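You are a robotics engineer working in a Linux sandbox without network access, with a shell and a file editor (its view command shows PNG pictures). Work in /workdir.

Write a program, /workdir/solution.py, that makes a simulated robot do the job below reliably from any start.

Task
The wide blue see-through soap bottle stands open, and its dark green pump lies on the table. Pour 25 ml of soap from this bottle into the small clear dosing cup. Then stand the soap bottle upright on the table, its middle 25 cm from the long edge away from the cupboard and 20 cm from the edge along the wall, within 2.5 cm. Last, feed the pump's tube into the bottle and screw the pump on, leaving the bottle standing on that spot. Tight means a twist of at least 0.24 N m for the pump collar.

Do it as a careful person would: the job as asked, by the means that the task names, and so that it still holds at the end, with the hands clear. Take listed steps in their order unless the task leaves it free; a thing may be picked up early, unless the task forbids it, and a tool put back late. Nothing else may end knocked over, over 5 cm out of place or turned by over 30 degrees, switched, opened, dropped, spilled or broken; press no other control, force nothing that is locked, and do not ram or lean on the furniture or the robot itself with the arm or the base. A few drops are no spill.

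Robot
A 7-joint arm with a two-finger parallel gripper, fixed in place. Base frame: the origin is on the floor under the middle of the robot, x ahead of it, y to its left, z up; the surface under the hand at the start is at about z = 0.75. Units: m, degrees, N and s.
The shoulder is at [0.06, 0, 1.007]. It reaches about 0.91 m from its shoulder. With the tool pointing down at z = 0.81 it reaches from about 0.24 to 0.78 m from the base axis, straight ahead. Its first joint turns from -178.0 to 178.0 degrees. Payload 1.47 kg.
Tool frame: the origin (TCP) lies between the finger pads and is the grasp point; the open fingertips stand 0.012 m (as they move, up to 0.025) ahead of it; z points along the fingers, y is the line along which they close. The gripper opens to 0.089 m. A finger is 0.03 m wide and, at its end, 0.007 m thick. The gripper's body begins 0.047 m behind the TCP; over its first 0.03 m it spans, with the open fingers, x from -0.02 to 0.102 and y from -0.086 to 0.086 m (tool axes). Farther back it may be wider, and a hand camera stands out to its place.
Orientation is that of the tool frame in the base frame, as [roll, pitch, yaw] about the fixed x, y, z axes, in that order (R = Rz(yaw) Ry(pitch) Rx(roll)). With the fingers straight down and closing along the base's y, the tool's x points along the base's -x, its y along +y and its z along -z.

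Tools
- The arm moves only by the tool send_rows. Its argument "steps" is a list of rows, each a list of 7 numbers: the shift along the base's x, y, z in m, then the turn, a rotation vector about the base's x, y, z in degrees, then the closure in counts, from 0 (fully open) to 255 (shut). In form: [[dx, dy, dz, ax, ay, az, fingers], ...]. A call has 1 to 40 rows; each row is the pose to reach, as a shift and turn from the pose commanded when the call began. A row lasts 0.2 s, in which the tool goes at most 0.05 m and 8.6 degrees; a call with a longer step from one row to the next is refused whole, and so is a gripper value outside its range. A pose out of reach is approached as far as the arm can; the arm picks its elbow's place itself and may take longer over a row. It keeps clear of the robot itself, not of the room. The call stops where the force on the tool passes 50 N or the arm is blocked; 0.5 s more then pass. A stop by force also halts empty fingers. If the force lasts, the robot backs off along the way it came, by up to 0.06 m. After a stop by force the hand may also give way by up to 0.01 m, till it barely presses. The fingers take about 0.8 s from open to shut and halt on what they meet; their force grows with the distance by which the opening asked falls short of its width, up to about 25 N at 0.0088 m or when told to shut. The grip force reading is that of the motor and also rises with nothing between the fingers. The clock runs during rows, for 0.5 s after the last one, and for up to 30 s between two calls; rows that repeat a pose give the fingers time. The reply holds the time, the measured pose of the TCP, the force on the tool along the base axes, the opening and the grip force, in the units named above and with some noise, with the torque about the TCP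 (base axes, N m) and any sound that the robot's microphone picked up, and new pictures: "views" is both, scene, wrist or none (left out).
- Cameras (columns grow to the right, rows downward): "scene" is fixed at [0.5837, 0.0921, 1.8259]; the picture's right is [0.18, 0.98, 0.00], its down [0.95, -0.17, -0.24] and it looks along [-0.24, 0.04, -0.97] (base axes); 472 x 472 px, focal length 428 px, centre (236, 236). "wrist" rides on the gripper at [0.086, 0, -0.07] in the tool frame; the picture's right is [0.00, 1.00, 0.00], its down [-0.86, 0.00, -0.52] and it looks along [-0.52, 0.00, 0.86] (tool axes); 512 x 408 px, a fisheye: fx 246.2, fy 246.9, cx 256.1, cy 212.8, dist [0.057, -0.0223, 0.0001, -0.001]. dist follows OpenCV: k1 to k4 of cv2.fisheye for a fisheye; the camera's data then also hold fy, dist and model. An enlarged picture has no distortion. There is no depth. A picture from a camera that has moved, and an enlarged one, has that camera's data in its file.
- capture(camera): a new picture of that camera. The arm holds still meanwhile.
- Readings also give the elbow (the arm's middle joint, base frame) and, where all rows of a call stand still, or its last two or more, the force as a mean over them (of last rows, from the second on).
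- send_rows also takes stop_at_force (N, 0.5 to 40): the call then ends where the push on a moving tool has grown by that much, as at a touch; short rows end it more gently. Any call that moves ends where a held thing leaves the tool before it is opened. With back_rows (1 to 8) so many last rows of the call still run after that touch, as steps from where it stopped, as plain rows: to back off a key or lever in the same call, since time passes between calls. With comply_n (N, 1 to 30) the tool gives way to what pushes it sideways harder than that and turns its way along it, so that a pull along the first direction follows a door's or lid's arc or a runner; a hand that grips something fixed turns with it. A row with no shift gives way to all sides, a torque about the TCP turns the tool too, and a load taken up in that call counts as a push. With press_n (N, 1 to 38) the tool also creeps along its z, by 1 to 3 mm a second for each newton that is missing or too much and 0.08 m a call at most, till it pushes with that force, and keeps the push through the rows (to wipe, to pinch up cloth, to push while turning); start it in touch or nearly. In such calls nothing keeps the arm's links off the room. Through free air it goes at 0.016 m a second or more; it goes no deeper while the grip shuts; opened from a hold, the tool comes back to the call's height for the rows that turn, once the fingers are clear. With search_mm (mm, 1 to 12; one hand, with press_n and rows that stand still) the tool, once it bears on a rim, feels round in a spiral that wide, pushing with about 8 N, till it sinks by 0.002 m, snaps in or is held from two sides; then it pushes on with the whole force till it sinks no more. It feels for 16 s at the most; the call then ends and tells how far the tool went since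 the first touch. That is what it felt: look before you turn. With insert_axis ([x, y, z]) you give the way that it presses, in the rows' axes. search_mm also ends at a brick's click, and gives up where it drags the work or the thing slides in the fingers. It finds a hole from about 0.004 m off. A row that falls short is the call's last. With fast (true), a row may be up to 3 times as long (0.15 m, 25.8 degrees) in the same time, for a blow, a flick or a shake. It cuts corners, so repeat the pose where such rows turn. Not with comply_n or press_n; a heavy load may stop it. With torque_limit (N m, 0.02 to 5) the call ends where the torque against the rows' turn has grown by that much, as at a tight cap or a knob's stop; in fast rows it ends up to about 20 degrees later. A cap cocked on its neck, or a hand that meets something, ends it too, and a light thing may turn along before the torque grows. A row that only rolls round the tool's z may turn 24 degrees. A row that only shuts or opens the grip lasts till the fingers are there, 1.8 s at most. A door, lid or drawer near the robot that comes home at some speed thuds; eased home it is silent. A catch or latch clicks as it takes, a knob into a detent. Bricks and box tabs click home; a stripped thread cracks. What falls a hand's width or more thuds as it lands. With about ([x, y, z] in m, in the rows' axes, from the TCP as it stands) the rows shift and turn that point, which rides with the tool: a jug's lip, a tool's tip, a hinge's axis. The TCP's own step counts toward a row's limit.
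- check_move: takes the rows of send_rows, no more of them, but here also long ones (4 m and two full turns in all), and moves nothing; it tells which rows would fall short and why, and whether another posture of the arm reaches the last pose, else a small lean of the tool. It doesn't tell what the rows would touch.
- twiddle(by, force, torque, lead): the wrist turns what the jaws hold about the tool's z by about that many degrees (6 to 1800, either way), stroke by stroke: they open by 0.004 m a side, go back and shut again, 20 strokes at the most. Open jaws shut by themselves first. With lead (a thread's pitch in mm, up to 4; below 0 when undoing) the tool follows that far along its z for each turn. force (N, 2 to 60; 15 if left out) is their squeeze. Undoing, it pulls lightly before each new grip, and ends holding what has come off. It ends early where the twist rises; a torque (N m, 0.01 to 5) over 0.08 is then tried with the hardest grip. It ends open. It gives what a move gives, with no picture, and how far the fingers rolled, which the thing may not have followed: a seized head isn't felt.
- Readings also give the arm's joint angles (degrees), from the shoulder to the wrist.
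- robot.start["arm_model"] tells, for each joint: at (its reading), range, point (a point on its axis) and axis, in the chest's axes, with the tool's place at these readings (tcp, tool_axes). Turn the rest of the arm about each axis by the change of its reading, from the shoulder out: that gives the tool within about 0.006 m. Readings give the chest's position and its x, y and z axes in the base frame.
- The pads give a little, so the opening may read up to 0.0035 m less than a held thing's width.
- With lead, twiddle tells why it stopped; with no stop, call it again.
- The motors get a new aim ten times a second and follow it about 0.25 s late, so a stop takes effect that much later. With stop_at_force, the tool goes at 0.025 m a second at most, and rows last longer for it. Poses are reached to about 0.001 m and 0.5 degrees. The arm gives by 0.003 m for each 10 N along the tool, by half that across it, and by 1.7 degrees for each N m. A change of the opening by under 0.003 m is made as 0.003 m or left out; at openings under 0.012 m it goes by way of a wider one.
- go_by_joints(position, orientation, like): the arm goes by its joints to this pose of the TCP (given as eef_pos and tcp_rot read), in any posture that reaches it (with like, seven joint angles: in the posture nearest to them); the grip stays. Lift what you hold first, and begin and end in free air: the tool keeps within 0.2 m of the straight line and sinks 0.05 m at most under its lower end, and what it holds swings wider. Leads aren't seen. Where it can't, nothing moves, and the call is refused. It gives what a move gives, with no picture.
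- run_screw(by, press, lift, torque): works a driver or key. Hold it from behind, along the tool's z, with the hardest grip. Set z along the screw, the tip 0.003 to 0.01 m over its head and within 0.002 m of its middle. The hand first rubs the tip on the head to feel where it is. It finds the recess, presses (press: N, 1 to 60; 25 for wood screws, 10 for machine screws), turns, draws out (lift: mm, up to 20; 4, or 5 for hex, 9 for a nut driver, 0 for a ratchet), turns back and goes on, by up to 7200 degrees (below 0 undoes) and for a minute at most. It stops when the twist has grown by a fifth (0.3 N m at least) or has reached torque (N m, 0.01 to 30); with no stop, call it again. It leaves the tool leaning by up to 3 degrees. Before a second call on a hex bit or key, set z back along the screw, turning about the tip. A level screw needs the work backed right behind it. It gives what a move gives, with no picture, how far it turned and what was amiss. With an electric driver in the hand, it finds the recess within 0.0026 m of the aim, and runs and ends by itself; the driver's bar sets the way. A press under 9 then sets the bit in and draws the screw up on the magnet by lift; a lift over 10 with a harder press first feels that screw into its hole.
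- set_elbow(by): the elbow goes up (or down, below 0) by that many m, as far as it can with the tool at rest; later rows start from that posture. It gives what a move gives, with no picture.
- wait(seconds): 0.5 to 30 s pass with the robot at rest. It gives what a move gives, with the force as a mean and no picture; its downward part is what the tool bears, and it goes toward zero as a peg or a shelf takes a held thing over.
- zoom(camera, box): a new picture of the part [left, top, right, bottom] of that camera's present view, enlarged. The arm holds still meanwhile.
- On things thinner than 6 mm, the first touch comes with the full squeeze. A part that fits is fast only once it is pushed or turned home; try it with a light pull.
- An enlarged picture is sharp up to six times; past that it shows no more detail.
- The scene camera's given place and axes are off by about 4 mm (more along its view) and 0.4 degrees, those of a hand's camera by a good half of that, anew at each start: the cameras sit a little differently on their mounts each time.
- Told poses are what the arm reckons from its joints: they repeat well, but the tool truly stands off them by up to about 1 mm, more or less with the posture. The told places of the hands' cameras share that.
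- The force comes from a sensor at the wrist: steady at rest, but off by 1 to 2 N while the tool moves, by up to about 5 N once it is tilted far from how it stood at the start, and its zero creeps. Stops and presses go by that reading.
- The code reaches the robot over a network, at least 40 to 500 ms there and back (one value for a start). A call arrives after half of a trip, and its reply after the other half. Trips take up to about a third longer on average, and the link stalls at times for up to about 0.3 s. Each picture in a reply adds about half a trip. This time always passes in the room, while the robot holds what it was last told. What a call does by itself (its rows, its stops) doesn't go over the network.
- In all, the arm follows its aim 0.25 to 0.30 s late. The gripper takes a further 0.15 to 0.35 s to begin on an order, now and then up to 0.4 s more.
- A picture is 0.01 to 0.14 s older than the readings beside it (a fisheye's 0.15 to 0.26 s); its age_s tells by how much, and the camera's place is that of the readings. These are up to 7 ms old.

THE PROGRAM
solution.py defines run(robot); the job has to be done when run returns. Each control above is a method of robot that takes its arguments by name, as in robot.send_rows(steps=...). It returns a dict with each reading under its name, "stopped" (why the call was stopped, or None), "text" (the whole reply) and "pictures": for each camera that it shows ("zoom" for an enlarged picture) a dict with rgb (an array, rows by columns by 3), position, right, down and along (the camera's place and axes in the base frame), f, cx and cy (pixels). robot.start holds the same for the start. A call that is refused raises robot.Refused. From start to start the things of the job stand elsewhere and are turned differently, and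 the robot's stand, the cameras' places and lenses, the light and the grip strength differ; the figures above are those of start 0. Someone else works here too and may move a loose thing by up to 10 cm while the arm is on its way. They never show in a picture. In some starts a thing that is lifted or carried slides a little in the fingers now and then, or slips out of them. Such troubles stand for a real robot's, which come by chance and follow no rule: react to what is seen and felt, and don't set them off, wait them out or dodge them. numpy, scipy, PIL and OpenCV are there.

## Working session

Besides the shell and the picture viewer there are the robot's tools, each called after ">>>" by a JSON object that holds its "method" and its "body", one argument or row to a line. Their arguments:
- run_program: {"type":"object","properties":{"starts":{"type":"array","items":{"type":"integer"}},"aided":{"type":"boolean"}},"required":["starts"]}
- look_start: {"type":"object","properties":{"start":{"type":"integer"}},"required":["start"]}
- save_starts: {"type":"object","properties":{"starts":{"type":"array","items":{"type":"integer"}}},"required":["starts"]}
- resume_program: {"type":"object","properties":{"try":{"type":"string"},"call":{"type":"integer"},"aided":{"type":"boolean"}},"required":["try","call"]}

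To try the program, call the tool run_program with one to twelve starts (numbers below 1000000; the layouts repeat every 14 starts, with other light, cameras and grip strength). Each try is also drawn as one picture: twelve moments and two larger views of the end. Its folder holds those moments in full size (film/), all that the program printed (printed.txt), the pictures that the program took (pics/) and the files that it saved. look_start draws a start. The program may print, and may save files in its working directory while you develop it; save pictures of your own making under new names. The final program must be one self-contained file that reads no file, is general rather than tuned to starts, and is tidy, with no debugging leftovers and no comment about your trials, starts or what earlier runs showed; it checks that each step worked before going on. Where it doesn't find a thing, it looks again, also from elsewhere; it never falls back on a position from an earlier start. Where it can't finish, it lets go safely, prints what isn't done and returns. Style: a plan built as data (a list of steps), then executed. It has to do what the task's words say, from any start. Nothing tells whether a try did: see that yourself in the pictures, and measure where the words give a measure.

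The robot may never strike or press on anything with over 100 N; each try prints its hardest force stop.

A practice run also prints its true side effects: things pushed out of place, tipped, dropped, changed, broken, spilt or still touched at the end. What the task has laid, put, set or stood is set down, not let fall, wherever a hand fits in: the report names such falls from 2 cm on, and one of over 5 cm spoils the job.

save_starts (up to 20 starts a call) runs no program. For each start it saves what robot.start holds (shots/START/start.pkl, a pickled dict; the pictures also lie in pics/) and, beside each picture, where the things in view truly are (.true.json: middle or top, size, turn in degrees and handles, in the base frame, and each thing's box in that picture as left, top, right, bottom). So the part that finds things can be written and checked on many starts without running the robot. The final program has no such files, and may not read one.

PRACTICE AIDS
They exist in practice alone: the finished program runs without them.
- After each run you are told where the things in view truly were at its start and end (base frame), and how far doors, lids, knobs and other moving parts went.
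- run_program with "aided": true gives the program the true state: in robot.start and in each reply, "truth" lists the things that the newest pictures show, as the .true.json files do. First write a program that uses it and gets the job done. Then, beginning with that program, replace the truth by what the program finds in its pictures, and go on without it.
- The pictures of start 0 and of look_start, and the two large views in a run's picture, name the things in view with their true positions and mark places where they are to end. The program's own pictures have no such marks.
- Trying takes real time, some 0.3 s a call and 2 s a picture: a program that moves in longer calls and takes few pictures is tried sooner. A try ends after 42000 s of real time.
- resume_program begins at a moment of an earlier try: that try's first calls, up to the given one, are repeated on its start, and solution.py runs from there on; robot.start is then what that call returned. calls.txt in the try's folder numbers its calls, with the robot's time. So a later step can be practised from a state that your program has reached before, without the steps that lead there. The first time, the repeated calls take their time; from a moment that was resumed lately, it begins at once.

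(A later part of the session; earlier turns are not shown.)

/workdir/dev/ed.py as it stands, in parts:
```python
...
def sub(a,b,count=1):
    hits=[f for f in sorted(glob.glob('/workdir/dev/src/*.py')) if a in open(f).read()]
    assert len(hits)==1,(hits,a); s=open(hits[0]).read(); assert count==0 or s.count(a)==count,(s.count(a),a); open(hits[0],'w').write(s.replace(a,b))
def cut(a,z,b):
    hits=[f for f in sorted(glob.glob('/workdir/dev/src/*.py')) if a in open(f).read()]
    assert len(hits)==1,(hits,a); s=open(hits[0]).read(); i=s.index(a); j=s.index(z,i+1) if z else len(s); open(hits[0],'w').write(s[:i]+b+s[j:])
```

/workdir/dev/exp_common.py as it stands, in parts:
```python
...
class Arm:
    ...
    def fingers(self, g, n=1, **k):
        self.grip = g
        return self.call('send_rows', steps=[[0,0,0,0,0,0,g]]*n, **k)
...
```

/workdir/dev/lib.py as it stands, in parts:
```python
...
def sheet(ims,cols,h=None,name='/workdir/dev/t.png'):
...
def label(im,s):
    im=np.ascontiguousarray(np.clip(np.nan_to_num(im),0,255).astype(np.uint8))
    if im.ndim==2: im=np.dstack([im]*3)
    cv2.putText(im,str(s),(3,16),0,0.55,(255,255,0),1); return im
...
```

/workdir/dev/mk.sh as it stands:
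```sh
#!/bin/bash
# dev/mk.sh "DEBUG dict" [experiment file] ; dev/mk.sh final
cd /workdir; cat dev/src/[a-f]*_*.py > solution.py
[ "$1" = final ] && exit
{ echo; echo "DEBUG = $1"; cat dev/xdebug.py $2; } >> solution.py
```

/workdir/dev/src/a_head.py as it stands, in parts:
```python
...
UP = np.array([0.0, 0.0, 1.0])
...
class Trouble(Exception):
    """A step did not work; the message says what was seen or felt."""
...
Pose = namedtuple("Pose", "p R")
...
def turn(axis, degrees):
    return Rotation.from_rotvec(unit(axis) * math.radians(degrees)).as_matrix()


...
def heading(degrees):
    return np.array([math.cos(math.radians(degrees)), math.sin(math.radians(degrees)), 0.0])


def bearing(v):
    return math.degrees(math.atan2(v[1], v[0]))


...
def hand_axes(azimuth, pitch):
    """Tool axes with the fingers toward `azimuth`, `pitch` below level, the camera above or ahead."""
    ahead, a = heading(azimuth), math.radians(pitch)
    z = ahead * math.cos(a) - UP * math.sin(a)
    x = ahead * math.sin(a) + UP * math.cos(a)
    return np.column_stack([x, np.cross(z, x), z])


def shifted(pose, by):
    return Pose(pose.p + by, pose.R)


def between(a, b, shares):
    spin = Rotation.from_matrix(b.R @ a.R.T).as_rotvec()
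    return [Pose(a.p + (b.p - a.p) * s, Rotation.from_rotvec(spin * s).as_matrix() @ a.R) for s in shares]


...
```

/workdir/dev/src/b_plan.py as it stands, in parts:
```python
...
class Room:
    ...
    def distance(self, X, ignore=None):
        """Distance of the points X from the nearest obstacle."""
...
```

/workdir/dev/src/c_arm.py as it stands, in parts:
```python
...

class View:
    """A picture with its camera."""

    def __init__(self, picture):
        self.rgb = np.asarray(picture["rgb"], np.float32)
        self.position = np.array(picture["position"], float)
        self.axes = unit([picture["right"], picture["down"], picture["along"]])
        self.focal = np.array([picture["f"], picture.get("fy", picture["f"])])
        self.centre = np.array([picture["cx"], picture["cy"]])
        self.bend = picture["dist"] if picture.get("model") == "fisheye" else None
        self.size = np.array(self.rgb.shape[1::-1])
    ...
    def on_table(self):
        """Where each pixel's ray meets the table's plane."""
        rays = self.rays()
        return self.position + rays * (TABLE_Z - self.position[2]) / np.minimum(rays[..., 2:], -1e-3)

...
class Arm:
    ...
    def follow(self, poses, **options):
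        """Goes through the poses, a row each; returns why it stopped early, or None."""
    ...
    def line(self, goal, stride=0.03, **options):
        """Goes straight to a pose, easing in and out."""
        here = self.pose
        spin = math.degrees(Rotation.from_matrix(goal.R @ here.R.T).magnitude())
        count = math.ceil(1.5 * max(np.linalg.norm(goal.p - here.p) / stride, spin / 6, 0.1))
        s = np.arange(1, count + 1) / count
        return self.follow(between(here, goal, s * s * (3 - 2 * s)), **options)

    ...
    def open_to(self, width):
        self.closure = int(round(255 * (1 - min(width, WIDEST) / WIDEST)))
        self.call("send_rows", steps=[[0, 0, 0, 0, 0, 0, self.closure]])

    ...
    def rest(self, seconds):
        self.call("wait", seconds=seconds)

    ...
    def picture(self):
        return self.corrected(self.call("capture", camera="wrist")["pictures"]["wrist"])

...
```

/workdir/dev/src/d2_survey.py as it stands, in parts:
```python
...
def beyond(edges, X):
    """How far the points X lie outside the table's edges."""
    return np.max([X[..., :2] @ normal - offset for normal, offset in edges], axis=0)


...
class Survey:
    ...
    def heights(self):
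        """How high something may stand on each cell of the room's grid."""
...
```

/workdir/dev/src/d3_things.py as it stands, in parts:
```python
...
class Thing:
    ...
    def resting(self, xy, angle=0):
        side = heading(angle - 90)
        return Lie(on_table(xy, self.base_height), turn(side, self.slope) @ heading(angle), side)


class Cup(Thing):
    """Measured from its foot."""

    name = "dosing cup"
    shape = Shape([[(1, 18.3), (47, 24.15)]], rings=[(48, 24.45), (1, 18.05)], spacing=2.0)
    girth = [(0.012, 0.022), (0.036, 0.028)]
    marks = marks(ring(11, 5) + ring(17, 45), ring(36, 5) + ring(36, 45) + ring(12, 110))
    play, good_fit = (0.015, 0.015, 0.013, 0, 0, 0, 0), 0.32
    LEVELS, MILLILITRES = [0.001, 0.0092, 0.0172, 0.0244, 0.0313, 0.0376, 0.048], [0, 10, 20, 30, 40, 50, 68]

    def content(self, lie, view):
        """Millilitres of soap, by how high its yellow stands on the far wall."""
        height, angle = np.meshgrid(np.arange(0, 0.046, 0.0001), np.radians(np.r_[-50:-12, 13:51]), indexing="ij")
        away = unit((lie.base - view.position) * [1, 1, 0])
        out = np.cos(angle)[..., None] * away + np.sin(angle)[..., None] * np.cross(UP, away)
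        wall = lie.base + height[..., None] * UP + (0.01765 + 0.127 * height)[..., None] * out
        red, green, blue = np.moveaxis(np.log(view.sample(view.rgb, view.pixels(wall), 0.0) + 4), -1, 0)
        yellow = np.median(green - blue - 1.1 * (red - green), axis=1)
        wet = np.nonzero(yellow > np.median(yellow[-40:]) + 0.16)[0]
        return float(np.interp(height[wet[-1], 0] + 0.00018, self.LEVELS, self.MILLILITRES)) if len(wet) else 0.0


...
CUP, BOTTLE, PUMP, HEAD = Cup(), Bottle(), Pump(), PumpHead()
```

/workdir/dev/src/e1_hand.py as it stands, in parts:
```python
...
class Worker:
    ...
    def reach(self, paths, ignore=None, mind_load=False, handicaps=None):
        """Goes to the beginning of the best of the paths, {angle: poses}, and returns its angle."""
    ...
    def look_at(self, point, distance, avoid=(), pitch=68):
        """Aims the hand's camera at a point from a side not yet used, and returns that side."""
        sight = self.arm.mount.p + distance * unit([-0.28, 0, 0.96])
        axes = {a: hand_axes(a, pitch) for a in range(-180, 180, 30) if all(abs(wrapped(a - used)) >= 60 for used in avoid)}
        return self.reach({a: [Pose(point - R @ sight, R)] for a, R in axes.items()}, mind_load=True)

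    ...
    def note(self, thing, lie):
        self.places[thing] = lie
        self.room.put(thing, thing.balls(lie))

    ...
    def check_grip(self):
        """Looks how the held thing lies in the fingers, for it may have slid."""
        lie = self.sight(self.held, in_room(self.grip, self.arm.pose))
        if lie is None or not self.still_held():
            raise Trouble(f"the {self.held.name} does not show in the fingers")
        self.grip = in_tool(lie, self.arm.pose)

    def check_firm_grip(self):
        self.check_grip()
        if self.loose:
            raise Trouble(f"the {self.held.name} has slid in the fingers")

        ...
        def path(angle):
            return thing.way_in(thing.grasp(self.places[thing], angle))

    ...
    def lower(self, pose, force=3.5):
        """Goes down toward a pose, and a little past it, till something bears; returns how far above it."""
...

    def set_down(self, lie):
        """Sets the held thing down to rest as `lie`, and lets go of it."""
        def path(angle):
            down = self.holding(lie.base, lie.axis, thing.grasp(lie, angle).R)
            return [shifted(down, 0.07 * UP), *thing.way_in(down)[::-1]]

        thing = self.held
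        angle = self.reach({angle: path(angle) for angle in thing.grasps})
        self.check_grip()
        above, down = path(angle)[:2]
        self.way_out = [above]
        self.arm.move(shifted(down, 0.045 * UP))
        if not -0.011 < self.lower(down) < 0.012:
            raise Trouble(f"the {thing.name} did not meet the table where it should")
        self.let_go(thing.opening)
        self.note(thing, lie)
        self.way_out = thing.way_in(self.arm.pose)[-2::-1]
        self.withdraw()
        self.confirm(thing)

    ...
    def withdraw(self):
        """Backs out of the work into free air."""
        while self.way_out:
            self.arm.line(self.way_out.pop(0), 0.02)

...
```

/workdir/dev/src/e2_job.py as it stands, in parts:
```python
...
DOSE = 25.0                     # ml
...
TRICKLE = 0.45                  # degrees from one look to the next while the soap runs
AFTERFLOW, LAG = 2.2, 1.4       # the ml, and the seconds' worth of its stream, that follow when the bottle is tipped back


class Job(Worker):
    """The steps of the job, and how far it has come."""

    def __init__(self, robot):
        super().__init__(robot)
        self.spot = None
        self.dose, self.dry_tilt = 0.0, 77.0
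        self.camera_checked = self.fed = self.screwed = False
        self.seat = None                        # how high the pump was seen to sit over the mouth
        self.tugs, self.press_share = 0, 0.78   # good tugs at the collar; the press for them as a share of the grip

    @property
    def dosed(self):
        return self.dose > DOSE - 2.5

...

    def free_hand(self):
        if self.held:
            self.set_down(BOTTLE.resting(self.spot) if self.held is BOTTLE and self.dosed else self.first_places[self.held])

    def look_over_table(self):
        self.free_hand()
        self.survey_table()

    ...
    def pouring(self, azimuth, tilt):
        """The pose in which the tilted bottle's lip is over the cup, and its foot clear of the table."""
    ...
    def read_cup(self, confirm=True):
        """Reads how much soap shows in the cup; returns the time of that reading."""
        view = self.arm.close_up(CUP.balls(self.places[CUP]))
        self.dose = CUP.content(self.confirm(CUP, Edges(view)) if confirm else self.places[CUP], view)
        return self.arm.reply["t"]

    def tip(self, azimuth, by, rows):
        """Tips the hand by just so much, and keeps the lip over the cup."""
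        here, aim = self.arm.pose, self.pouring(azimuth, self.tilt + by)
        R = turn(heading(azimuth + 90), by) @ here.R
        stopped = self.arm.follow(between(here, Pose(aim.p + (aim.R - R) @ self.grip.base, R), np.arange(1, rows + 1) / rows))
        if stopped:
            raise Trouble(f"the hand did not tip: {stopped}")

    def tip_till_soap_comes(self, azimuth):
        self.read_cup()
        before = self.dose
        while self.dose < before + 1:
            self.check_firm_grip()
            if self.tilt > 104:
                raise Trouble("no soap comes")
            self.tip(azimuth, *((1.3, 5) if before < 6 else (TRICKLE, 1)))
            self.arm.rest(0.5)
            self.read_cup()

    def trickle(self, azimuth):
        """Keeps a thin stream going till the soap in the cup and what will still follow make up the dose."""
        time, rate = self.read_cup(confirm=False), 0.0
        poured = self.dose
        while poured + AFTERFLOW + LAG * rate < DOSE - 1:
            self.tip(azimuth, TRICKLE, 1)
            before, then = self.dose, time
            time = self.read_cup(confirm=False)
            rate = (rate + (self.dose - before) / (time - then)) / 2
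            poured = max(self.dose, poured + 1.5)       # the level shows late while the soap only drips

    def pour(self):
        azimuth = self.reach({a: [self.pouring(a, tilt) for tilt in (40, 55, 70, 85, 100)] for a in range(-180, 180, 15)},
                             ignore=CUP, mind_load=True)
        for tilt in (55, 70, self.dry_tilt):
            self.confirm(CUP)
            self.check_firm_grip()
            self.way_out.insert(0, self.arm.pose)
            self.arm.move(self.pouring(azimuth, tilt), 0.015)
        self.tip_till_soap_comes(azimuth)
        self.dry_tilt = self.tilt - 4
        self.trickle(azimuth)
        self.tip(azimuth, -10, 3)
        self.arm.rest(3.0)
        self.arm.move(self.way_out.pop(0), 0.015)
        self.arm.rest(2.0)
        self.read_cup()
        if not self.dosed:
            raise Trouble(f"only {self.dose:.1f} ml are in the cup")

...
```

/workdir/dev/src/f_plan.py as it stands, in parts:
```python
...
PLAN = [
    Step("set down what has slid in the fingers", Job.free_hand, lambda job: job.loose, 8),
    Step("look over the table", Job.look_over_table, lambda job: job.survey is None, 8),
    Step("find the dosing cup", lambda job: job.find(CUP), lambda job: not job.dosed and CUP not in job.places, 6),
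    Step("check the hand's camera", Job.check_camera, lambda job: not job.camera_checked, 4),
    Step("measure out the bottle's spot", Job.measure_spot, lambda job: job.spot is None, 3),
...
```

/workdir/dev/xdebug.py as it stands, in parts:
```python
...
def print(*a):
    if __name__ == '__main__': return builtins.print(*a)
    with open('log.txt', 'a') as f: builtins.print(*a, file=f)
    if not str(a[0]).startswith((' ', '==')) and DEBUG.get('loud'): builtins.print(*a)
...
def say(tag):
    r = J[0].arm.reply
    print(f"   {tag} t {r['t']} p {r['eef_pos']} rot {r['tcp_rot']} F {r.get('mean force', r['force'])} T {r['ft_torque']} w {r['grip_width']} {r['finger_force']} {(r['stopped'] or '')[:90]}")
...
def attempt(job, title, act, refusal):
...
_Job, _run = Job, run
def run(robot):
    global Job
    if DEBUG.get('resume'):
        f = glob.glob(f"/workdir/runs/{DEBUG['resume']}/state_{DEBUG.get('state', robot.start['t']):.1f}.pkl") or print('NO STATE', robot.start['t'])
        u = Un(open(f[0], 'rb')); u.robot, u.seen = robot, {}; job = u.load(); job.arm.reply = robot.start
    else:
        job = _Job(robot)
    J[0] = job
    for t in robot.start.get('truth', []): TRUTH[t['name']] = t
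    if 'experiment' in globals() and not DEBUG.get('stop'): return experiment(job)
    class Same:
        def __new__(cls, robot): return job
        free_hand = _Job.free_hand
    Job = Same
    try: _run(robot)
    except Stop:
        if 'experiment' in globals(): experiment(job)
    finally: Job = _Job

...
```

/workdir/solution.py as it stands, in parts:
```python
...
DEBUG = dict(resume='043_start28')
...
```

View /workdir/dev/t.png

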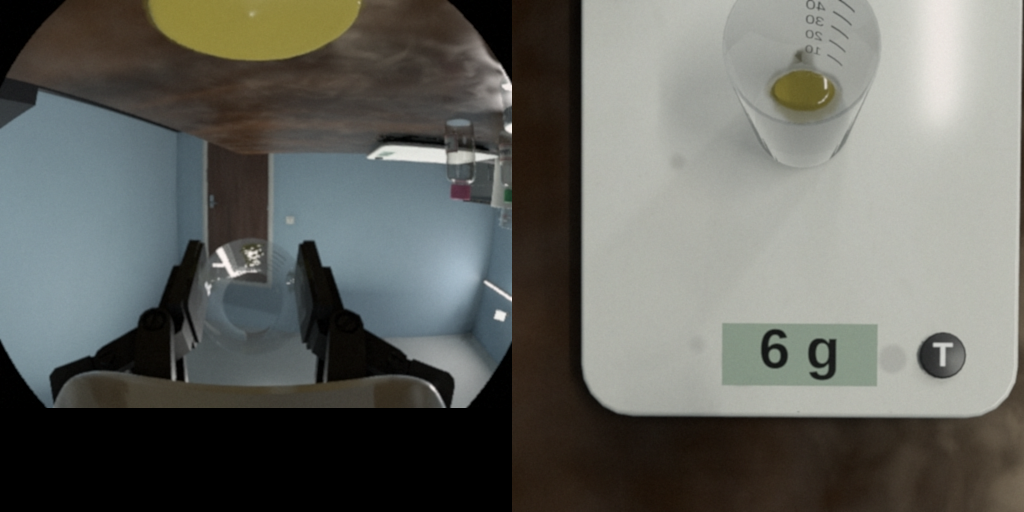

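```bash
cd /workdir && for s in 28 29; do echo == $s; grep " dose " runs/043_start$s/log.txt | awk '{printf "%s@%s/%s  ", $2,$4,$6}'; echo; done; cat dev/ed.py; cat dev/sum.sh
```

```text
== 28
pour@dose/the  0.0@124.5/77.1  0.0@131.5/77.4  0.0@138.5/78.7  0.0@145.3/80.0  0.0@152.5/81.5  0.0@159.4/82.4  0.0@166.5/85.6  6.4@173.3/86.2  6.4@173.3/86.2  8.1@175.8/86.8  11.4@177.5/87.4  14.2@179.2/87.4  16.9@180.9/88.0  20.2@182.7/88.8  25.2@193.0/69.1  
== 29
pour@dose/the  the@into/cup:  pour@dose/the  0.0@149.3/76.9  0.0@155.2/79.0  0.0@161.3/80.2  0.0@167.1/81.6  0.0@173.0/82.9  0.0@178.8/82.3  0.0@184.5/85.6  0.2@190.2/86.5  7.7@196.1/88.1  9.1@196.1/88.1  12.1@197.9/88.5  14.2@199.0/89.0  17.5@200.2/89.4  18.5@201.3/90.0  23.0@202.5/90.4  27.2@211.6/70.5  
import glob
def sub(a,b,count=1):
    hits=[f for f in sorted(glob.glob('/workdir/dev/src/*.py')) if a in open(f).read()]
    assert len(hits)==1,(hits,a); s=open(hits[0]).read(); assert count==0 or s.count(a)==count,(s.count(a),a); open(hits[0],'w').write(s.replace(a,b))
def cut(a,z,b):
    hits=[f for f in sorted(glob.glob('/workdir/dev/src/*.py')) if a in open(f).read()]
    assert len(hits)==1,(hits,a); s=open(hits[0]).read(); i=s.index(a); j=s.index(z,i+1) if z else len(s); open(hits[0],'w').write(s[:i]+b+s[j:])
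#!/bin/bash
# dev/sum.sh RUN : one-glance summary of each start of a run
for d in /workdir/runs/$1_start*; do echo "--- $(basename $d)"; grep -v '^ \|^==' $d/log.txt | cut -c1-150 | uniq -c | head -${2:-12}
grep '>>' $d/log.txt | awk '{printf "%s/%s ", $3, $5} END {print ""; print $0}'; done
```

```bash
cd /workdir && cp -r dev/src dev/src_045 && python3 - <<'E'
exec(open('dev/ed.py').read())
sub("""    LEVELS, MILLILITRES = [0.001, 0.0092, 0.0172, 0.0244, 0.0313, 0.0376, 0.048], [0, 10, 20, 30, 40, 50, 68]
""", """    # What it holds when the soap, which climbs the wall a little, shows up to these heights.
    LEVELS, MILLILITRES = [0.001, 0.0092, 0.0172, 0.0244, 0.0313, 0.0376, 0.048], [0, 7.0, 16.2, 25.3, 34.9, 44.3, 61.4]
""")
cut("    def tip(self, azimuth, by, rows):", "    def tip_till_soap_comes", '''    def tip(self, azimuth, by, rows, after=0.0):
        """Tips the hand by just so much, after so many seconds, and keeps the lip over the cup."""
        here, aim = self.arm.pose, self.pouring(azimuth, self.tilt + by)
        R = turn(heading(azimuth + 90), by) @ here.R
        shares = np.arange(1 - round(after / ROW_TIME), rows + 1).clip(0) / rows
        stopped = self.arm.follow(between(here, Pose(aim.p + (aim.R - R) @ self.grip.base, R), shares))
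        if stopped:
            raise Trouble(f"the hand did not tip: {stopped}")

''')
cut("    def trickle(self, azimuth):", "    def pour(self):", '''    def trickle(self, azimuth):
        """Keeps a thin stream going, and ends it when the soap in the cup and what will still follow make up the dose."""
        time, rate = self.read_cup(confirm=False), 0.0
        poured = self.dose
        while (lack := DOSE - poured - AFTERFLOW - LAG * rate) > 2.2:
            self.tip(azimuth, TRICKLE, 1)
            before, then = self.dose, time
            time = self.read_cup(confirm=False)
            rate = (rate + (self.dose - before) / (time - then)) / 2
            poured = max(self.dose, poured + 1.4)       # the level shows late while the soap only drips
        self.tip(azimuth, -10, 3, after=max(lack, 0) / max(rate, 1.5))

''')
sub("""        self.trickle(azimuth)
        self.tip(azimuth, -10, 3)
""", """        self.trickle(azimuth)
""")
sub("AFTERFLOW, LAG = 2.2, 1.4 ", "AFTERFLOW, LAG = 2.1, 1.3 ")
sub("""class View:
    \"\"\"A picture with its camera.\"\"\"
""", """ROW_TIME = 0.2


class View:
    \"\"\"A picture with its camera.\"\"\"
""")
sub("""        while self.dose < before + 1:
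""", """        while self.dose < before + 0.8:
""")
sub("(1.3, 5) if before < 6 else", "(1.3, 5) if before < 5 else")
E
cat > dev/x9.py <<'E'
def experiment(job):
    arm = job.arm; DEBUG['fits'] = 0
    job.set_down(job.first_places[BOTTLE]); job.withdraw()
    sides = []
    for pitch in (68, 90, 50):
        try:
            sides.append(job.look_at(job.places[CUP].base + 0.024 * UP, 0.2, sides, pitch)); job.read_cup(); print('seen', pitch, round(job.dose, 1))
        except Trouble as t: print(t)
    base = job.places[CUP].base
    arm.open_to(0.07)
    def cup_path(a):
        g = Pose(base + 0.042 * UP, hand_axes(a, 35)); mid = 0.7 * base + 0.3 * on_table(0.5 * heading(bearing(base))) + 0.15 * UP
        return [shifted(g, 0.12 * UP), shifted(g, 0.05 * UP), g, shifted(g, 0.1 * UP)] + [Pose(mid, hand_axes(a, p)) for p in (60, 85, 110, 135, 155)]
    a = job.reach({a: cup_path(a) for a in range(-180, 180, 15)}, ignore=CUP); P = cup_path(a)
    arm.line(P[1]); arm.line(P[2]); arm.open_to(0.040); say('cup gripped')
    for p in P[3:]: arm.line(p, 0.015)
    arm.rest(20); v = arm.picture(); cv2.imwrite('tipped.png', v.rgb[..., ::-1].astype(np.uint8))
E
dev/mk.sh "dict(stop='stand the bottle on its spot', save=['pick up the bottle'], keep=['dosing cup'], fits=0)" dev/x9.py; python3 -c "import solution"
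```

```text
(no output)
```

>>> {"method": "run_program", "body": {
  "starts": [30,31],
  "aided": true
}}

```text
start 30: the program ran to its end; ended at 345 s after 234 calls; force stops 0; side effects: dosing cup tipped; spilled 24 ml or g; dosing cup was pushed out of place; dosing cup is still touched; something was spilt; picture: runs/050_start30/film.png
truly, at the start (base frame, m): soap pump bottle middle [0.521, 0.189, 0.817], turned -136.0 degrees; dosing cup middle [0.529, 0.003, 0.774], turned 134.0 degrees; table top top [0.75, 0.025, 0.75], turned 0.0 degrees
truly, at the end (base frame, m): dosing cup middle [0.516, -0.013, 0.909], turned -178.0 degrees; jar lid middle [0.64, -0.15, 0.779], turned 0.0 degrees; travel jar middle [0.64, -0.15, 0.766], turned 0.0 degrees; soap pump middle [0.706, 0.201, 0.76], slid to -0.0 (shut 0.0, open 0.011); pump swivel middle [0.703, 0.222, 0.763], turned to -0.0 degrees (shut 0.0, open 360.0); bottle cap middle [0.65, -0.28, 0.831], turned -85.0 degrees; sponge middle [0.77, -0.15, 0.766]; medium travel bottle middle [0.65, -0.28, 0.793], turned -85.0 degrees; pump collar middle [0.704, 0.289, 0.771], turned 0.0 degrees; bottle cap middle [0.74, -0.285, 0.831], turned -95.0 degrees; medium travel bottle middle [0.74, -0.285, 0.793], turned -95.0 degrees; funnel middle [0.845, -0.27, 0.787], turned 110.0 degrees
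truly, parts that move: white spray button slides from 0 (shut) to 5 (open) mm: -0 at the start, -0 to -0 on the way, -0 at the end; blue spray button slides from 0 (shut) to 5 (open) mm: -0 at the start, -0 to -0 on the way, -0 at the end; pump swivel turns from 0 (shut) to 360 (open) degrees: -0 at the start, -0 to -0 on the way, -0 at the end; soap pump slides from 0 (shut) to 11 (open) mm: -0 at the start, -0 to -0 on the way, -0 at the end

start 31: the program ran to its end; ended at 249 s after 155 calls; force stops 0; side effects: dosing cup tipped; spilled 22 ml or g; dosing cup was pushed out of place; dosing cup is still touched; something was spilt; picture: runs/050_start31/film.png
truly, at the start (base frame, m): soap pump bottle middle [0.397, 0.227, 0.817], turned -99.0 degrees; dosing cup middle [0.481, 0.243, 0.774], turned -113.0 degrees
truly, at the end (base frame, m): soap pump bottle middle [0.396, 0.226, 0.817], turned -101.0 degrees; dosing cup middle [0.481, 0.227, 0.909], turned -146.0 degrees; table top top [0.75, -0.025, 0.75], turned 0.0 degrees; pump collar middle [0.704, 0.239, 0.771], turned 0.0 degrees; pump swivel middle [0.703, 0.172, 0.763], turned to -0.0 degrees (shut 0.0, open 360.0); soap pump middle [0.706, 0.151, 0.76], slid to -0.0 (shut 0.0, open 0.011); white spray button middle [0.854, 0.446, 0.859], slid to -0.0 (shut 0.0, open 0.005); spray hood middle [0.854, 0.446, 0.856], turned -25.0 degrees; spray top middle [0.854, 0.446, 0.803], turned -25.0 degrees
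truly, parts that move: white spray button slides from 0 (shut) to 5 (open) mm: -0 at the start, -0 to -0 on the way, -0 at the end; blue spray button slides from 0 (shut) to 5 (open) mm: -0 at the start, -0 to -0 on the way, -0 at the end; pump swivel turns from 0 (shut) to 360 (open) degrees: -0 at the start, -0 to -0 on the way, -0 at the end; soap pump slides from 0 (shut) to 11 (open) mm: -0 at the start, -0 to -0 on the way, -0 at the end
```

```bash
cd /workdir; for s in 30 31; do echo == $s; grep "  dose " runs/050_start$s/log.txt | awk '{printf "%s@%s/%s  ", $2,$4,$6}'; echo; grep -v '^ \|^==' runs/050_start$s/log.txt | cut -c1-160; done
```

```text
== 30
0.0@92.0/77.0  0.0@97.8/79.5  0.0@103.6/80.6  0.0@109.4/81.8  0.0@115.4/83.0  0.0@121.2/84.6  0.0@127.3/86.0  0.0@133.1/86.9  0.0@139.1/88.2  0.0@144.9/89.9  2.5@150.7/91.4  2.5@150.7/91.4  3.7@152.2/91.4  4.8@153.3/92.2  6.6@154.4/92.2  8.2@155.5/92.8  10.7@156.6/93.1  12.6@157.7/93.8  14.8@158.8/94.4  18.1@160.0/94.8  22.5@170.1/69.5  22.7@191.0/87.7  22.6@195.7/87.3  22.6@200.6/87.9  22.6@205.3/88.3  22.6@210.1/89.0  22.6@215.0/89.6  22.6@219.7/90.0  22.6@224.3/90.4  22.6@228.9/90.8  22.6@234.0/91.2  22.9@238.8/92.0  23.1@243.7/92.3  23.5@248.7/92.8  23.9@253.5/92.7  23.9@253.5/92.7  24.4@263.3/70.1  24.5@288.1/0.0  24.4@290.2/0.0  24.4@296.8/0.0  
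pour the dose into the cup: only 22.5 ml are in the cup
seen 68 24.5
seen 90 24.4
seen 50 24.4
== 31
0.0@102.3/77.2  0.0@108.4/77.8  0.0@114.2/79.5  0.0@120.1/80.6  0.0@125.9/82.6  0.0@131.7/83.5  0.0@137.4/84.8  0.0@143.4/86.2  0.0@149.1/87.6  3.8@155.0/88.3  4.4@155.0/88.3  4.6@156.6/88.7  7.2@157.7/89.3  9.5@158.8/89.7  11.0@159.8/90.1  13.9@160.9/90.6  16.6@162.0/90.9  19.8@163.1/91.6  23.3@172.9/71.0  22.7@194.0/0.0  23.6@202.5/0.0  22.6@207.0/0.0  
seen 68 22.7
seen 90 23.6
seen 50 22.6
```

```bash
cd /workdir && for f in $(grep -l "  dose \|  level " runs/*/log.txt | tail -24); do echo "== $f"; grep "  dose " $f | awk '$2>0 {printf "%s@%.0f/%s ", $2,$4,$6}' | cut -c1-520; echo; done
```

```text
== runs/020_start26/log.txt
8.15@216/91.2 12.10@221/91.0 15.73@226/91.7 15.98@230/91.6 22.19@235/92.3 22.47@240/82.3 26.64@251/41.4 26.08@254/55.0 25.25@259/90.5 25.39@263/90.6 24.97@269/81.3 

== runs/021_start26/log.txt
18.73@218/92.0 18.60@246/81.9 18.73@253/80.3 

== runs/022_start26/log.txt

== runs/023_start0/log.txt
3.39@176/91.4 9.37@184/93.2 15.60@191/95.3 20.39@198/96.2 

== runs/023_start1/log.txt
5.71@129/90.6 14.47@133/91.5 20.39@138/92.3 

== runs/023_start3/log.txt

== runs/023_start4/log.txt

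== runs/023_start5/log.txt
6.44@181/98.2 14.23@186/97.8 18.85@191/98.6 

== runs/023_start6/log.txt

== runs/023_start7/log.txt
1.68@140/93.0 

== runs/023_start8/log.txt
5.10@175/86.2 15.48@182/86.0 19.85@190/88.6 

== runs/043_start28/log.txt
6.4@173/86.2 6.4@173/86.2 8.1@176/86.8 11.4@178/87.4 14.2@179/87.4 16.9@181/88.0 20.2@183/88.8 25.2@193/69.1 

== runs/043_start29/log.txt
0.2@190/86.5 7.7@196/88.1 9.1@196/88.1 12.1@198/88.5 14.2@199/89.0 17.5@200/89.4 18.5@201/90.0 23.0@202/90.4 27.2@212/70.5 

== runs/044_start28/log.txt

== runs/045_start28/log.txt

== runs/050_start30/log.txt
2.5@151/91.4 2.5@151/91.4 3.7@152/91.4 4.8@153/92.2 6.6@154/92.2 8.2@156/92.8 10.7@157/93.1 12.6@158/93.8 14.8@159/94.4 18.1@160/94.8 22.5@170/69.5 22.7@191/87.7 22.6@196/87.3 22.6@201/87.9 22.6@205/88.3 22.6@210/89.0 22.6@215/89.6 22.6@220/90.0 22.6@224/90.4 22.6@229/90.8 22.6@234/91.2 22.9@239/92.0 23.1@244/92.3 23.5@249/92.8 23.9@254/92.7 23.9@254/92.7 24.4@263/70.1 24.5@288/0.0 24.4@290/0.0 24.4@297/0.0 

== runs/050_start31/log.txt
3.8@155/88.3 4.4@155/88.3 4.6@157/88.7 7.2@158/89.3 9.5@159/89.7 11.0@160/90.1 13.9@161/90.6 16.6@162/90.9 19.8@163/91.6 23.3@173/71.0 22.7@194/0.0 23.6@202/0.0 22.6@207/0.0 
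```

```bash
cd /workdir && sed -n 20,50p runs/023_start8/log.txt | cut -c1-130; ls runs/023_start8/pics | tail -40 | grep png | tr '\n' ' '; cat dev/lib.py | head -40
```

```text
      level 0.0 disc 16.5 hand 85.18 t 146.7 
      dose 0.00 t 151.3 tilt 79.5 hand 86.50
      level 0.0 disc 27.2 hand 86.57 t 151.3 
      dose 0.00 t 155.9 tilt 80.6 hand 87.80
      level 0.0 disc 2.1 hand 87.91 t 155.9 
      dose 0.00 t 160.6 tilt 83.5 hand 89.30
      level 0.0 disc 1.8 hand 89.35 t 160.6 
      dose 0.00 t 165.2 tilt 83.6 hand 90.80
      level 0.0 disc 1.7 hand 90.92 t 165.2 
      dose 0.00 t 169.9 tilt 85.0 hand 92.30
      level 0.0 disc 6.7 hand 92.45 t 169.9 
      dose 5.10 t 174.6 tilt 86.2 hand 93.60
      level 9.5 disc 9.8 hand 93.65 t 174.6 
      level 11.0 disc 11.4 hand 93.66 t 179.2 
      dose 15.48 t 182.0 tilt 86.0 hand 94.10
      level 16.2 disc 16.6 hand 94.14 t 182.0 
      level 16.2 disc 16.5 hand 94.14 t 186.8 
      dose 19.85 t 189.5 tilt 88.6 hand 95.20
      level 22.3 disc 3.3 hand 95.27 t 189.5 
      level 27.9 disc 2.4 hand 95.27 t 194.2 
      level 29.1 disc 29.0 hand 85.46 t 196.6 back
      level 29.0 disc 28.9 hand 85.46 t 203.7 waited
      level 29.3 disc 29.0 hand 76.62 t 205.9 70
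      level 29.3 disc 29.2 hand 61.87 t 208.6 55
      level 29.8 disc 29.9 hand 46.68 t 217.7 40
== stand the bottle on its spot t 217.7
== find the pump t 238.3
      level 29.6 disc 29.6 hand 33.10 t 244.7 stood
   cup gripped t 261.8 p [0.267, 0.0069, 0.7861] rot [-179.9, -39.9, 150.0] F [-0.13, 0.27, 0.7] T [-0.03, -0.02, 0.03] w 0.046 15
      level 29.6 disc 29.3 hand 14.69 t 268.9 after lift
118_zoom.png 120_zoom.png 121_zoom.png 124_zoom.png 126_zoom.png 127_zoom.png 129_zoom.png 132_zoom.png 133_zoom.png 135_zoom.png 137_zoom.png 140_zoom.png 142_zoom.png 144_zoom.png 148_zoom.png 152_zoom.png 160_zoom.png 164_zoom.png 178_zoom.png 191_wrist.png import sys,glob,pickle,os,time
src=''.join(open(f).read() for f in sorted(glob.glob('/workdir/dev/src/[a-f]*_*.py')))
exec(compile(src,'SRC','exec'))
np.set_printoptions(precision=4, suppress=True, linewidth=170)
def logs():
    out={}
    for f in glob.glob('/workdir/runs/01[34]_start*/log.pkl'):
        out[int(f.split('start')[1].split('/')[0])]=f
    return dict(sorted(out.items()))
def load(n): return pickle.load(open(logs()[n],'rb'))
def tr(e,name):
    for t in e['truth']:
        if t['name']==name: return t
def anytr(L,name):
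    for e in L:
        t=tr(e,name)
        if t: return t
def tag(L,t): return [e for e in L if e['tag']==t]
def sheet(ims,cols,h=None,name='/workdir/dev/t.png'):
    L=[]
    for im in ims:
        im=np.clip(np.nan_to_num(im),0,255).astype(np.uint8)
        if im.ndim==2: im=np.dstack([im]*3)
        if h: im=cv2.resize(im,(int(im.shape[1]*h/im.shape[0]),h),interpolation=cv2.INTER_AREA)
        L.append(im)
    rows=[]
    for i in range(0,len(L),cols):
        H=max(x.shape[0] for x in L[i:i+cols])
        rows.append(np.hstack([cv2.copyMakeBorder(x,0,H-x.shape[0],0,2,0) for x in L[i:i+cols]]))
    W=max(r.shape[1] for r in rows)
    cv2.imwrite(name,np.vstack([cv2.copyMakeBorder(r,0,2,0,W-r.shape[1],0) for r in rows])[...,::-1])
def label(im,s):
    im=np.ascontiguousarray(np.clip(np.nan_to_num(im),0,255).astype(np.uint8))
    if im.ndim==2: im=np.dstack([im]*3)
    cv2.putText(im,str(s),(3,16),0,0.55,(255,255,0),1); return im
def pic(path):
    import json
    d=json.load(open(path[:-4]+'.json')); d['rgb']=cv2.imread(path)[...,::-1].copy(); return d
def draw(view,out,scale=1,im=None,col=(255,0,0)):
    if im is None: im=cv2.resize(np.clip(view.rgb,0,255).astype(np.uint8),None,fx=scale,fy=scale,interpolation=cv2.INTER_CUBIC)
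```

```bash
cd /workdir && cat > dev/t4.py <<'E'
exec(open('/workdir/dev/lib.py').read())
fs=[f'runs/023_start8/pics/{n}_zoom.png' for n in (121,124,126,127,129,132,133,135,137,140)]
calls={l.split()[0]:l.split()[1] for l in open('runs/023_start8/calls.txt') if l[0].isdigit()}
sheet([label(cv2.imread(f)[...,::-1],calls.get(str(int(f.split('/')[-1][:3])),'')) for f in fs],5,300)
E
python3 dev/t4.py
```

```text
(no output)
```

View /workdir/dev/t.png

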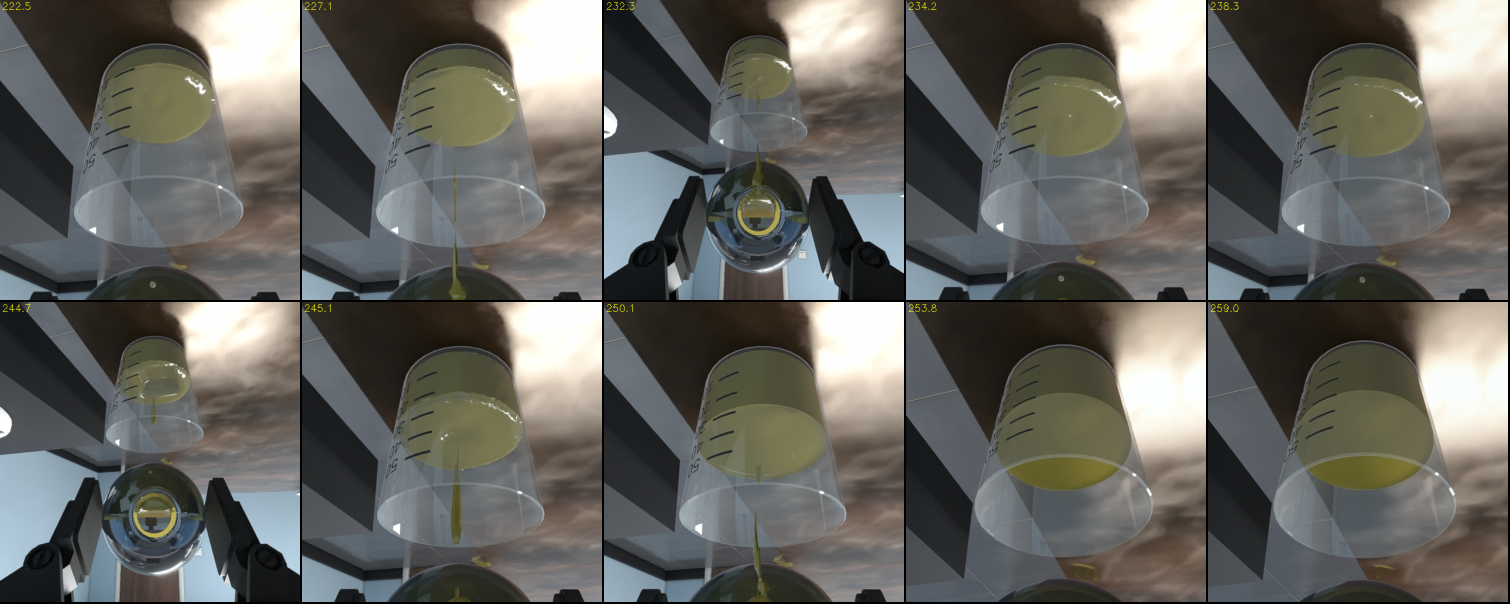

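```bash
cd /workdir && python3 - <<'E'
exec(open('dev/ed.py').read())
cut("AFTERFLOW, LAG = ", "\n\n\nclass Job", """AFTERFLOW = (0.0, 1.5), (1.0, 4.0)      # ml a second in the stream, and the ml that follow when the bottle is tipped back""")
sub("(lack := DOSE - poured - AFTERFLOW - LAG * rate) > 2.2", "(lack := DOSE - poured - np.interp(rate, *AFTERFLOW)) > 2.2")
sub("return self.dose > DOSE - 2.5", "return self.dose > DOSE - 2")
cut("    def tip_till_soap_comes", "    def trickle", '''    def tip_till_soap_comes(self, azimuth):
        """Tips the bottle bit by bit till the soap runs; a cup that is nearly full is topped up in this way."""
        self.read_cup()
        step = (1.3, 5) if self.dose < 5 else (TRICKLE, 1)
        enough = self.dose + 0.8 if self.dose < DOSE - 7 else DOSE - 1.3
        while self.dose < enough:
            self.check_firm_grip()
            if self.tilt > 104:
                raise Trouble("no soap comes")
            self.tip(azimuth, *step)
            self.arm.rest(0.5)
            self.read_cup()

''')
cut("    def free_hand(self):", "    def look_over_table", '''    def free_hand(self, by_touch=False):
        if self.held:
            done_with = self.held is BOTTLE and self.dosed
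            self.set_down(BOTTLE.resting(self.spot) if done_with else self.first_places[self.held], by_touch)

''')
sub('''    def set_down(self, lie):
        """Sets the held thing down to rest as `lie`, and lets go of it."""''', '''    def set_down(self, lie, by_touch=False):
        """Sets the held thing down to rest as `lie`, and lets go; `by_touch` if it does not show in the fingers."""''')
sub('''        self.check_grip()
        above, down = path(angle)[:2]''', '''        if not by_touch:
            self.check_grip()
        above, down = path(angle)[:2]''')
sub("if not -0.011 < self.lower(down) < 0.012:", "if not -0.011 < self.lower(down) < (0.045 if by_touch else 0.012):")
cut("def run(robot):", None, '''def give_up(job, refusal):
    for by_touch in (False, True):
        attempt(job, "let go", lambda job: job.free_hand(by_touch), refusal)
    if job.held:
        print(f"There is no safe way to set the {job.held.name} down; the hand keeps hold of it.")
    print("Not done:", "; ".join(step.title for step in PLAN if step.due(job)))


def run(robot):
    job, tries, failed_sides = Job(robot), Counter(), defaultdict(list)
    while step := next((step for step in PLAN if step.due(job)), None):
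        tries[step.title] += 1
        job.shunned = failed_sides[step.title]
        if tries[step.title] > step.tries:
            return give_up(job, robot.Refused)
        if not attempt(job, step.title, step.act, robot.Refused):
            job.shunned.append(job.side)
    print(f"Done, with {job.dose:.1f} ml in the cup.")
''')
E
grep -h -A3 "== find the soap" runs/04[0-3]_start*/log.txt | grep "fit soap" | awk '{print $5}' | sort -n | tr '\n' ' '; echo; grep -h -A3 "== find the dos" runs/04[0-3]_start*/log.txt | grep "fit dos" | awk '{print $5}' | sort -n | tr '\n' ' '; echo;  grep -h -A3 "== find the pump" runs/04[0-3]_start*/log.txt | grep "fit pump" | awk '{print $4}' | sort -n | tr '\n' ' '
```

```text
0.57 0.57 0.64 0.66 0.66 0.68 0.69 0.71 0.71 0.72 0.73 0.73 0.73 0.74 0.75 0.75 0.77 0.78 0.79 0.80 
0.12 0.20 0.20 0.96 0.99 1.00 1.01 1.02 1.02 1.02 1.03 1.04 1.05 1.05 1.05 1.06 1.08 1.08 
0.68 0.71 0.72 0.72 0.73 0.75 0.76 0.77 0.78 0.80 0.82 0.82 0.83 0.83 0.83 0.83 0.86 0.86 
```

```bash
cd /workdir && grep -A5 "== find the dos" runs/04[0-3]_start*/log.txt | grep -B1 -A3 "s 0\.[12]" | cut -c1-170; grep -h "fit soap" runs/04[0-3]_start*/log.txt | grep -v grip | awk '{print $5}' | sort -n | head -20 | tr '\n' ' '; echo; grep -h "fit soap" runs/04[0-3]_start*/log.txt | grep grip | awk '{print $5}' | sort -n | head -20 | tr '\n' ' '; echo; grep -h "fit dos" runs/04[0-3]_start*/log.txt | awk '{print $5}' | sort -n | head -20 | tr '\n' ' '; echo;  grep -h "fit pump s" runs/04[0-3]_start*/log.txt | awk '{print $4}' | sort -n | head -20 | tr '\n' ' ';  echo;  grep -h "fit pump's" runs/04[0-3]_start*/log.txt | awk '{print $5}' | sort -n | head -20 | tr '\n' ' '
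```

```text
runs/042_start12/log.txt:== find the dosing cup t 48.1
runs/042_start12/log.txt-      fit dosing cup s 0.20 moved [  0.9 -10.1   0.4] err [ -92.1 -126.1    0.4] 0.3s
runs/042_start12/log.txt-      fit dosing cup s 1.02 moved [ 1.1 -5.4  3.4] err [-1.9 -1.4  3.4] 0.3s
runs/042_start12/log.txt-== check the hand's camera t 56.0
runs/042_start12/log.txt-      fit dosing cup s 1.04 moved [-0.1 -0.3 -0.5] err [-2.  -1.7  2.8] 0.3s
--
runs/042_start13/log.txt:== find the dosing cup t 42.0
runs/042_start13/log.txt-      fit dosing cup s 0.20 moved [ 1.5 -5.7  0.8] err [  72.5 -155.7    0.8] 0.3s
runs/042_start13/log.txt-      fit dosing cup s 0.96 moved [-5.   4.5 -0.5] err [ 1.  -0.5 -0.5] 0.3s
runs/042_start13/log.txt-== check the hand's camera t 49.5
runs/042_start13/log.txt-      fit dosing cup s 0.97 moved [ 0.1  0.  -0.1] err [ 1.1 -0.4 -0.6] 0.3s
--
runs/042_start8/log.txt:== find the dosing cup t 45.6
runs/042_start8/log.txt-      fit dosing cup s 0.12 moved [12.9  3.4 -6.9] err [394.9 176.4  -6.9] 0.3s
runs/042_start8/log.txt-      fit dosing cup s 1.03 moved [4.4 2.4 0.9] err [1.4 0.4 0.9] 0.3s
runs/042_start8/log.txt-== check the hand's camera t 54.6
runs/042_start8/log.txt-      fit dosing cup s 1.04 moved [-0.1 -0.1  0.1] err [1.4 0.3 1. ] 0.3s
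0.30 0.33 0.37 0.38 0.39 0.39 0.40 0.41 0.41 0.42 0.42 0.42 0.42 0.42 0.42 0.43 0.43 0.43 0.45 0.46 
0.54 0.54 0.55 0.55 0.55 0.55 0.55 0.55 0.56 0.56 0.56 0.56 0.56 0.57 0.57 0.57 0.58 0.58 0.59 0.59 
0.12 0.20 0.20 0.58 0.59 0.60 0.60 0.61 0.61 0.62 0.62 0.62 0.64 0.64 0.66 0.69 0.72 0.72 0.73 0.74 
0.66 0.68 0.69 0.69 0.69 0.69 0.70 0.70 0.70 0.71 0.71 0.72 0.72 0.72 0.72 0.72 0.72 0.73 0.73 0.73 
0.42 0.43 0.49 0.50 0.52 0.54 0.54 0.55 0.55 0.56 0.56 0.56 0.56 0.57 0.57 0.57 0.57 0.57 0.57 0.58 
```

```bash
cd /workdir && for f in runs/04[0-3]_start*/log.txt; do awk -v f=$(echo $f | cut -d/ -f2) '/^==/{t=$0} /fit soap/ && !/grip/ && $5<0.43 {print f, t, $5, $6,$7,$8,$9,$10,$11,$12,$13,$14,$15} /fit pump.s head/ && $5<0.53 {print f, t, "HEAD", $5, $6,$7,$8,$9,$10,$11,$12,$13,$14,$15}' $f; done | cut -c1-170
```

```text
042_start10 == see how the pump sits t 202.7 0.40 moved [-2.2 4.2 -4. ] err [-1.8 4. -4. ]
042_start10 == see how the pump sits t 202.7 0.39 moved [ 2.5 -2.5 0. ] err [0.7 1.5 0.
042_start11 == feed the tube into the bottle t 165.2 0.42 moved [ 0.8 -0.7 -0.8] err [ 1.4 -0.9 -0.8]
042_start11 == feed the tube into the bottle t 165.2 0.41 moved [-0.9 0.2 0. ] err [ 0.5 -0.6 0.
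042_start11 == see how the pump sits t 206.6 0.42 moved [ 2.2 0.1 -1.7] err [ 2.3 -0.6 -1.7]
042_start11 == see how the pump sits t 206.6 0.42 moved [-1.6 0.4 0. ] err [ 0.7 -0.2 0.
042_start12 == see how the pump sits t 227.1 0.42 moved [-1.1 3.6 -3.7] err [-1.9 2.9 -3.7] 0.9s 
042_start12 == see how the pump sits t 227.1 0.39 moved [ 0.4 -3.4 0. ] err [-1.5 -0.5 0.
042_start12 == tighten the collar on the spot t 437.2 HEAD 0.49 moved [ 0.1 -1.6 -1.4] err [ 0. -0.4 -4.4]
042_start13 == see how the pump sits t 205.1 0.38 moved [ 1.1 2.4 -3.1] err [ 0.1 2.6 -3.1]
042_start13 == see how the pump sits t 205.1 0.33 moved [ 0.5 -3. 0. ] err [ 0.6 -0.4
042_start13 == see how the pump sits t 305.3 0.41 moved [-0.4 1. 0. ] err [-0. 0.2 0. ]
042_start13 == tighten the collar on the spot t 312.8 HEAD 0.52 moved [0.1 0. 1.2] err [ 0. 0.2 -2.2] side
042_start13 == tighten the collar on the spot t 418.8 HEAD 0.50 moved [-1.3 -0.9 -0.3] err [ 0.5 0.4 -2.4] side
042_start6 == see how the pump sits t 180.7 0.42 moved [-0.6 -0.5 -4. ] err [-2.6 -0.2 -4. ]
042_start6 == see how the pump sits t 180.7 0.30 moved [-5.2 8. 0. ] err [-7.8 7.8 0. ]
042_start6 == see how the pump sits t 180.7 HEAD 0.42 moved [ 0.7 0.7 -10.6] err [-7.1 8.5 -8.6] side
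042_start6 == see how the pump sits t 319.2 HEAD 0.43 moved [ 0.7 0.7 -11. ] err [-4. 2.8 -5.
042_start7 == see how the pump sits t 187.1 0.37 moved [ 0.4 -3.4 0. ] err [1. 1.8 0.
042_start8 == see how the pump sits t 222.8 0.42 moved [ 0.5 -3.3 0. ] err [-0.5 0.3 0.
```

```bash
cd /workdir && cat >> dev/xdebug.py <<'E'

if DEBUG.get('shove'):
    SHOVES = {'find the soap bottle': BOTTLE, 'pick up the bottle': CUP, 'find the pump': PUMP, 'pick up the pump': BOTTLE, 'feed the tube into the bottle': HEAD}
    _attempt2 = attempt
    def attempt(job, title, act, refusal):
        ok = _attempt2(job, title, act, refusal)
        if ok and title in SHOVES:
            thing = SHOVES.pop(title); rnd = np.random.default_rng(int(job.arm.reply['t'] * 10)); lie = job.places[thing]
            saved = dict(job.room.things); job.room.things.pop(thing)
            if thing is HEAD: job.room.things.pop(BOTTLE)
            for _ in range(200):
                d = rnd.choice([0.025, 0.04, 0.065, 0.1]) * heading(rnd.uniform(0, 360)); p = lie.base + d
                free = all(job.room.distance(on_table(p + k * lie.axis * [1, 1, 0], 0.03) + 0.0, None) > 0.029 and job.room.distance(on_table(p, 0.1)) > 0.08 for k in (0, 0.06, 0.12))
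                if free and beyond(job.edges, p) < -0.07 and 0.33 < np.linalg.norm(p[:2]) < 0.72: break
            else: d = np.zeros(3)
            job.room.things = saved; job.note(thing, lie._replace(base=lie.base + d))
            if thing is HEAD: job.note(BOTTLE, job.places[BOTTLE]._replace(base=job.places[BOTTLE].base + d))
            if title in ('pick up the pump', 'feed the tube into the bottle'): job.spot = job.spot + d[:2]
            print(f"SHOVE {thing.name} {(d * 1000).round()}")
        return ok
E
dev/mk.sh "dict(dry=1, shove=1, moves=0)"; python3 -c "import solution"
```

```text
(no output)
```

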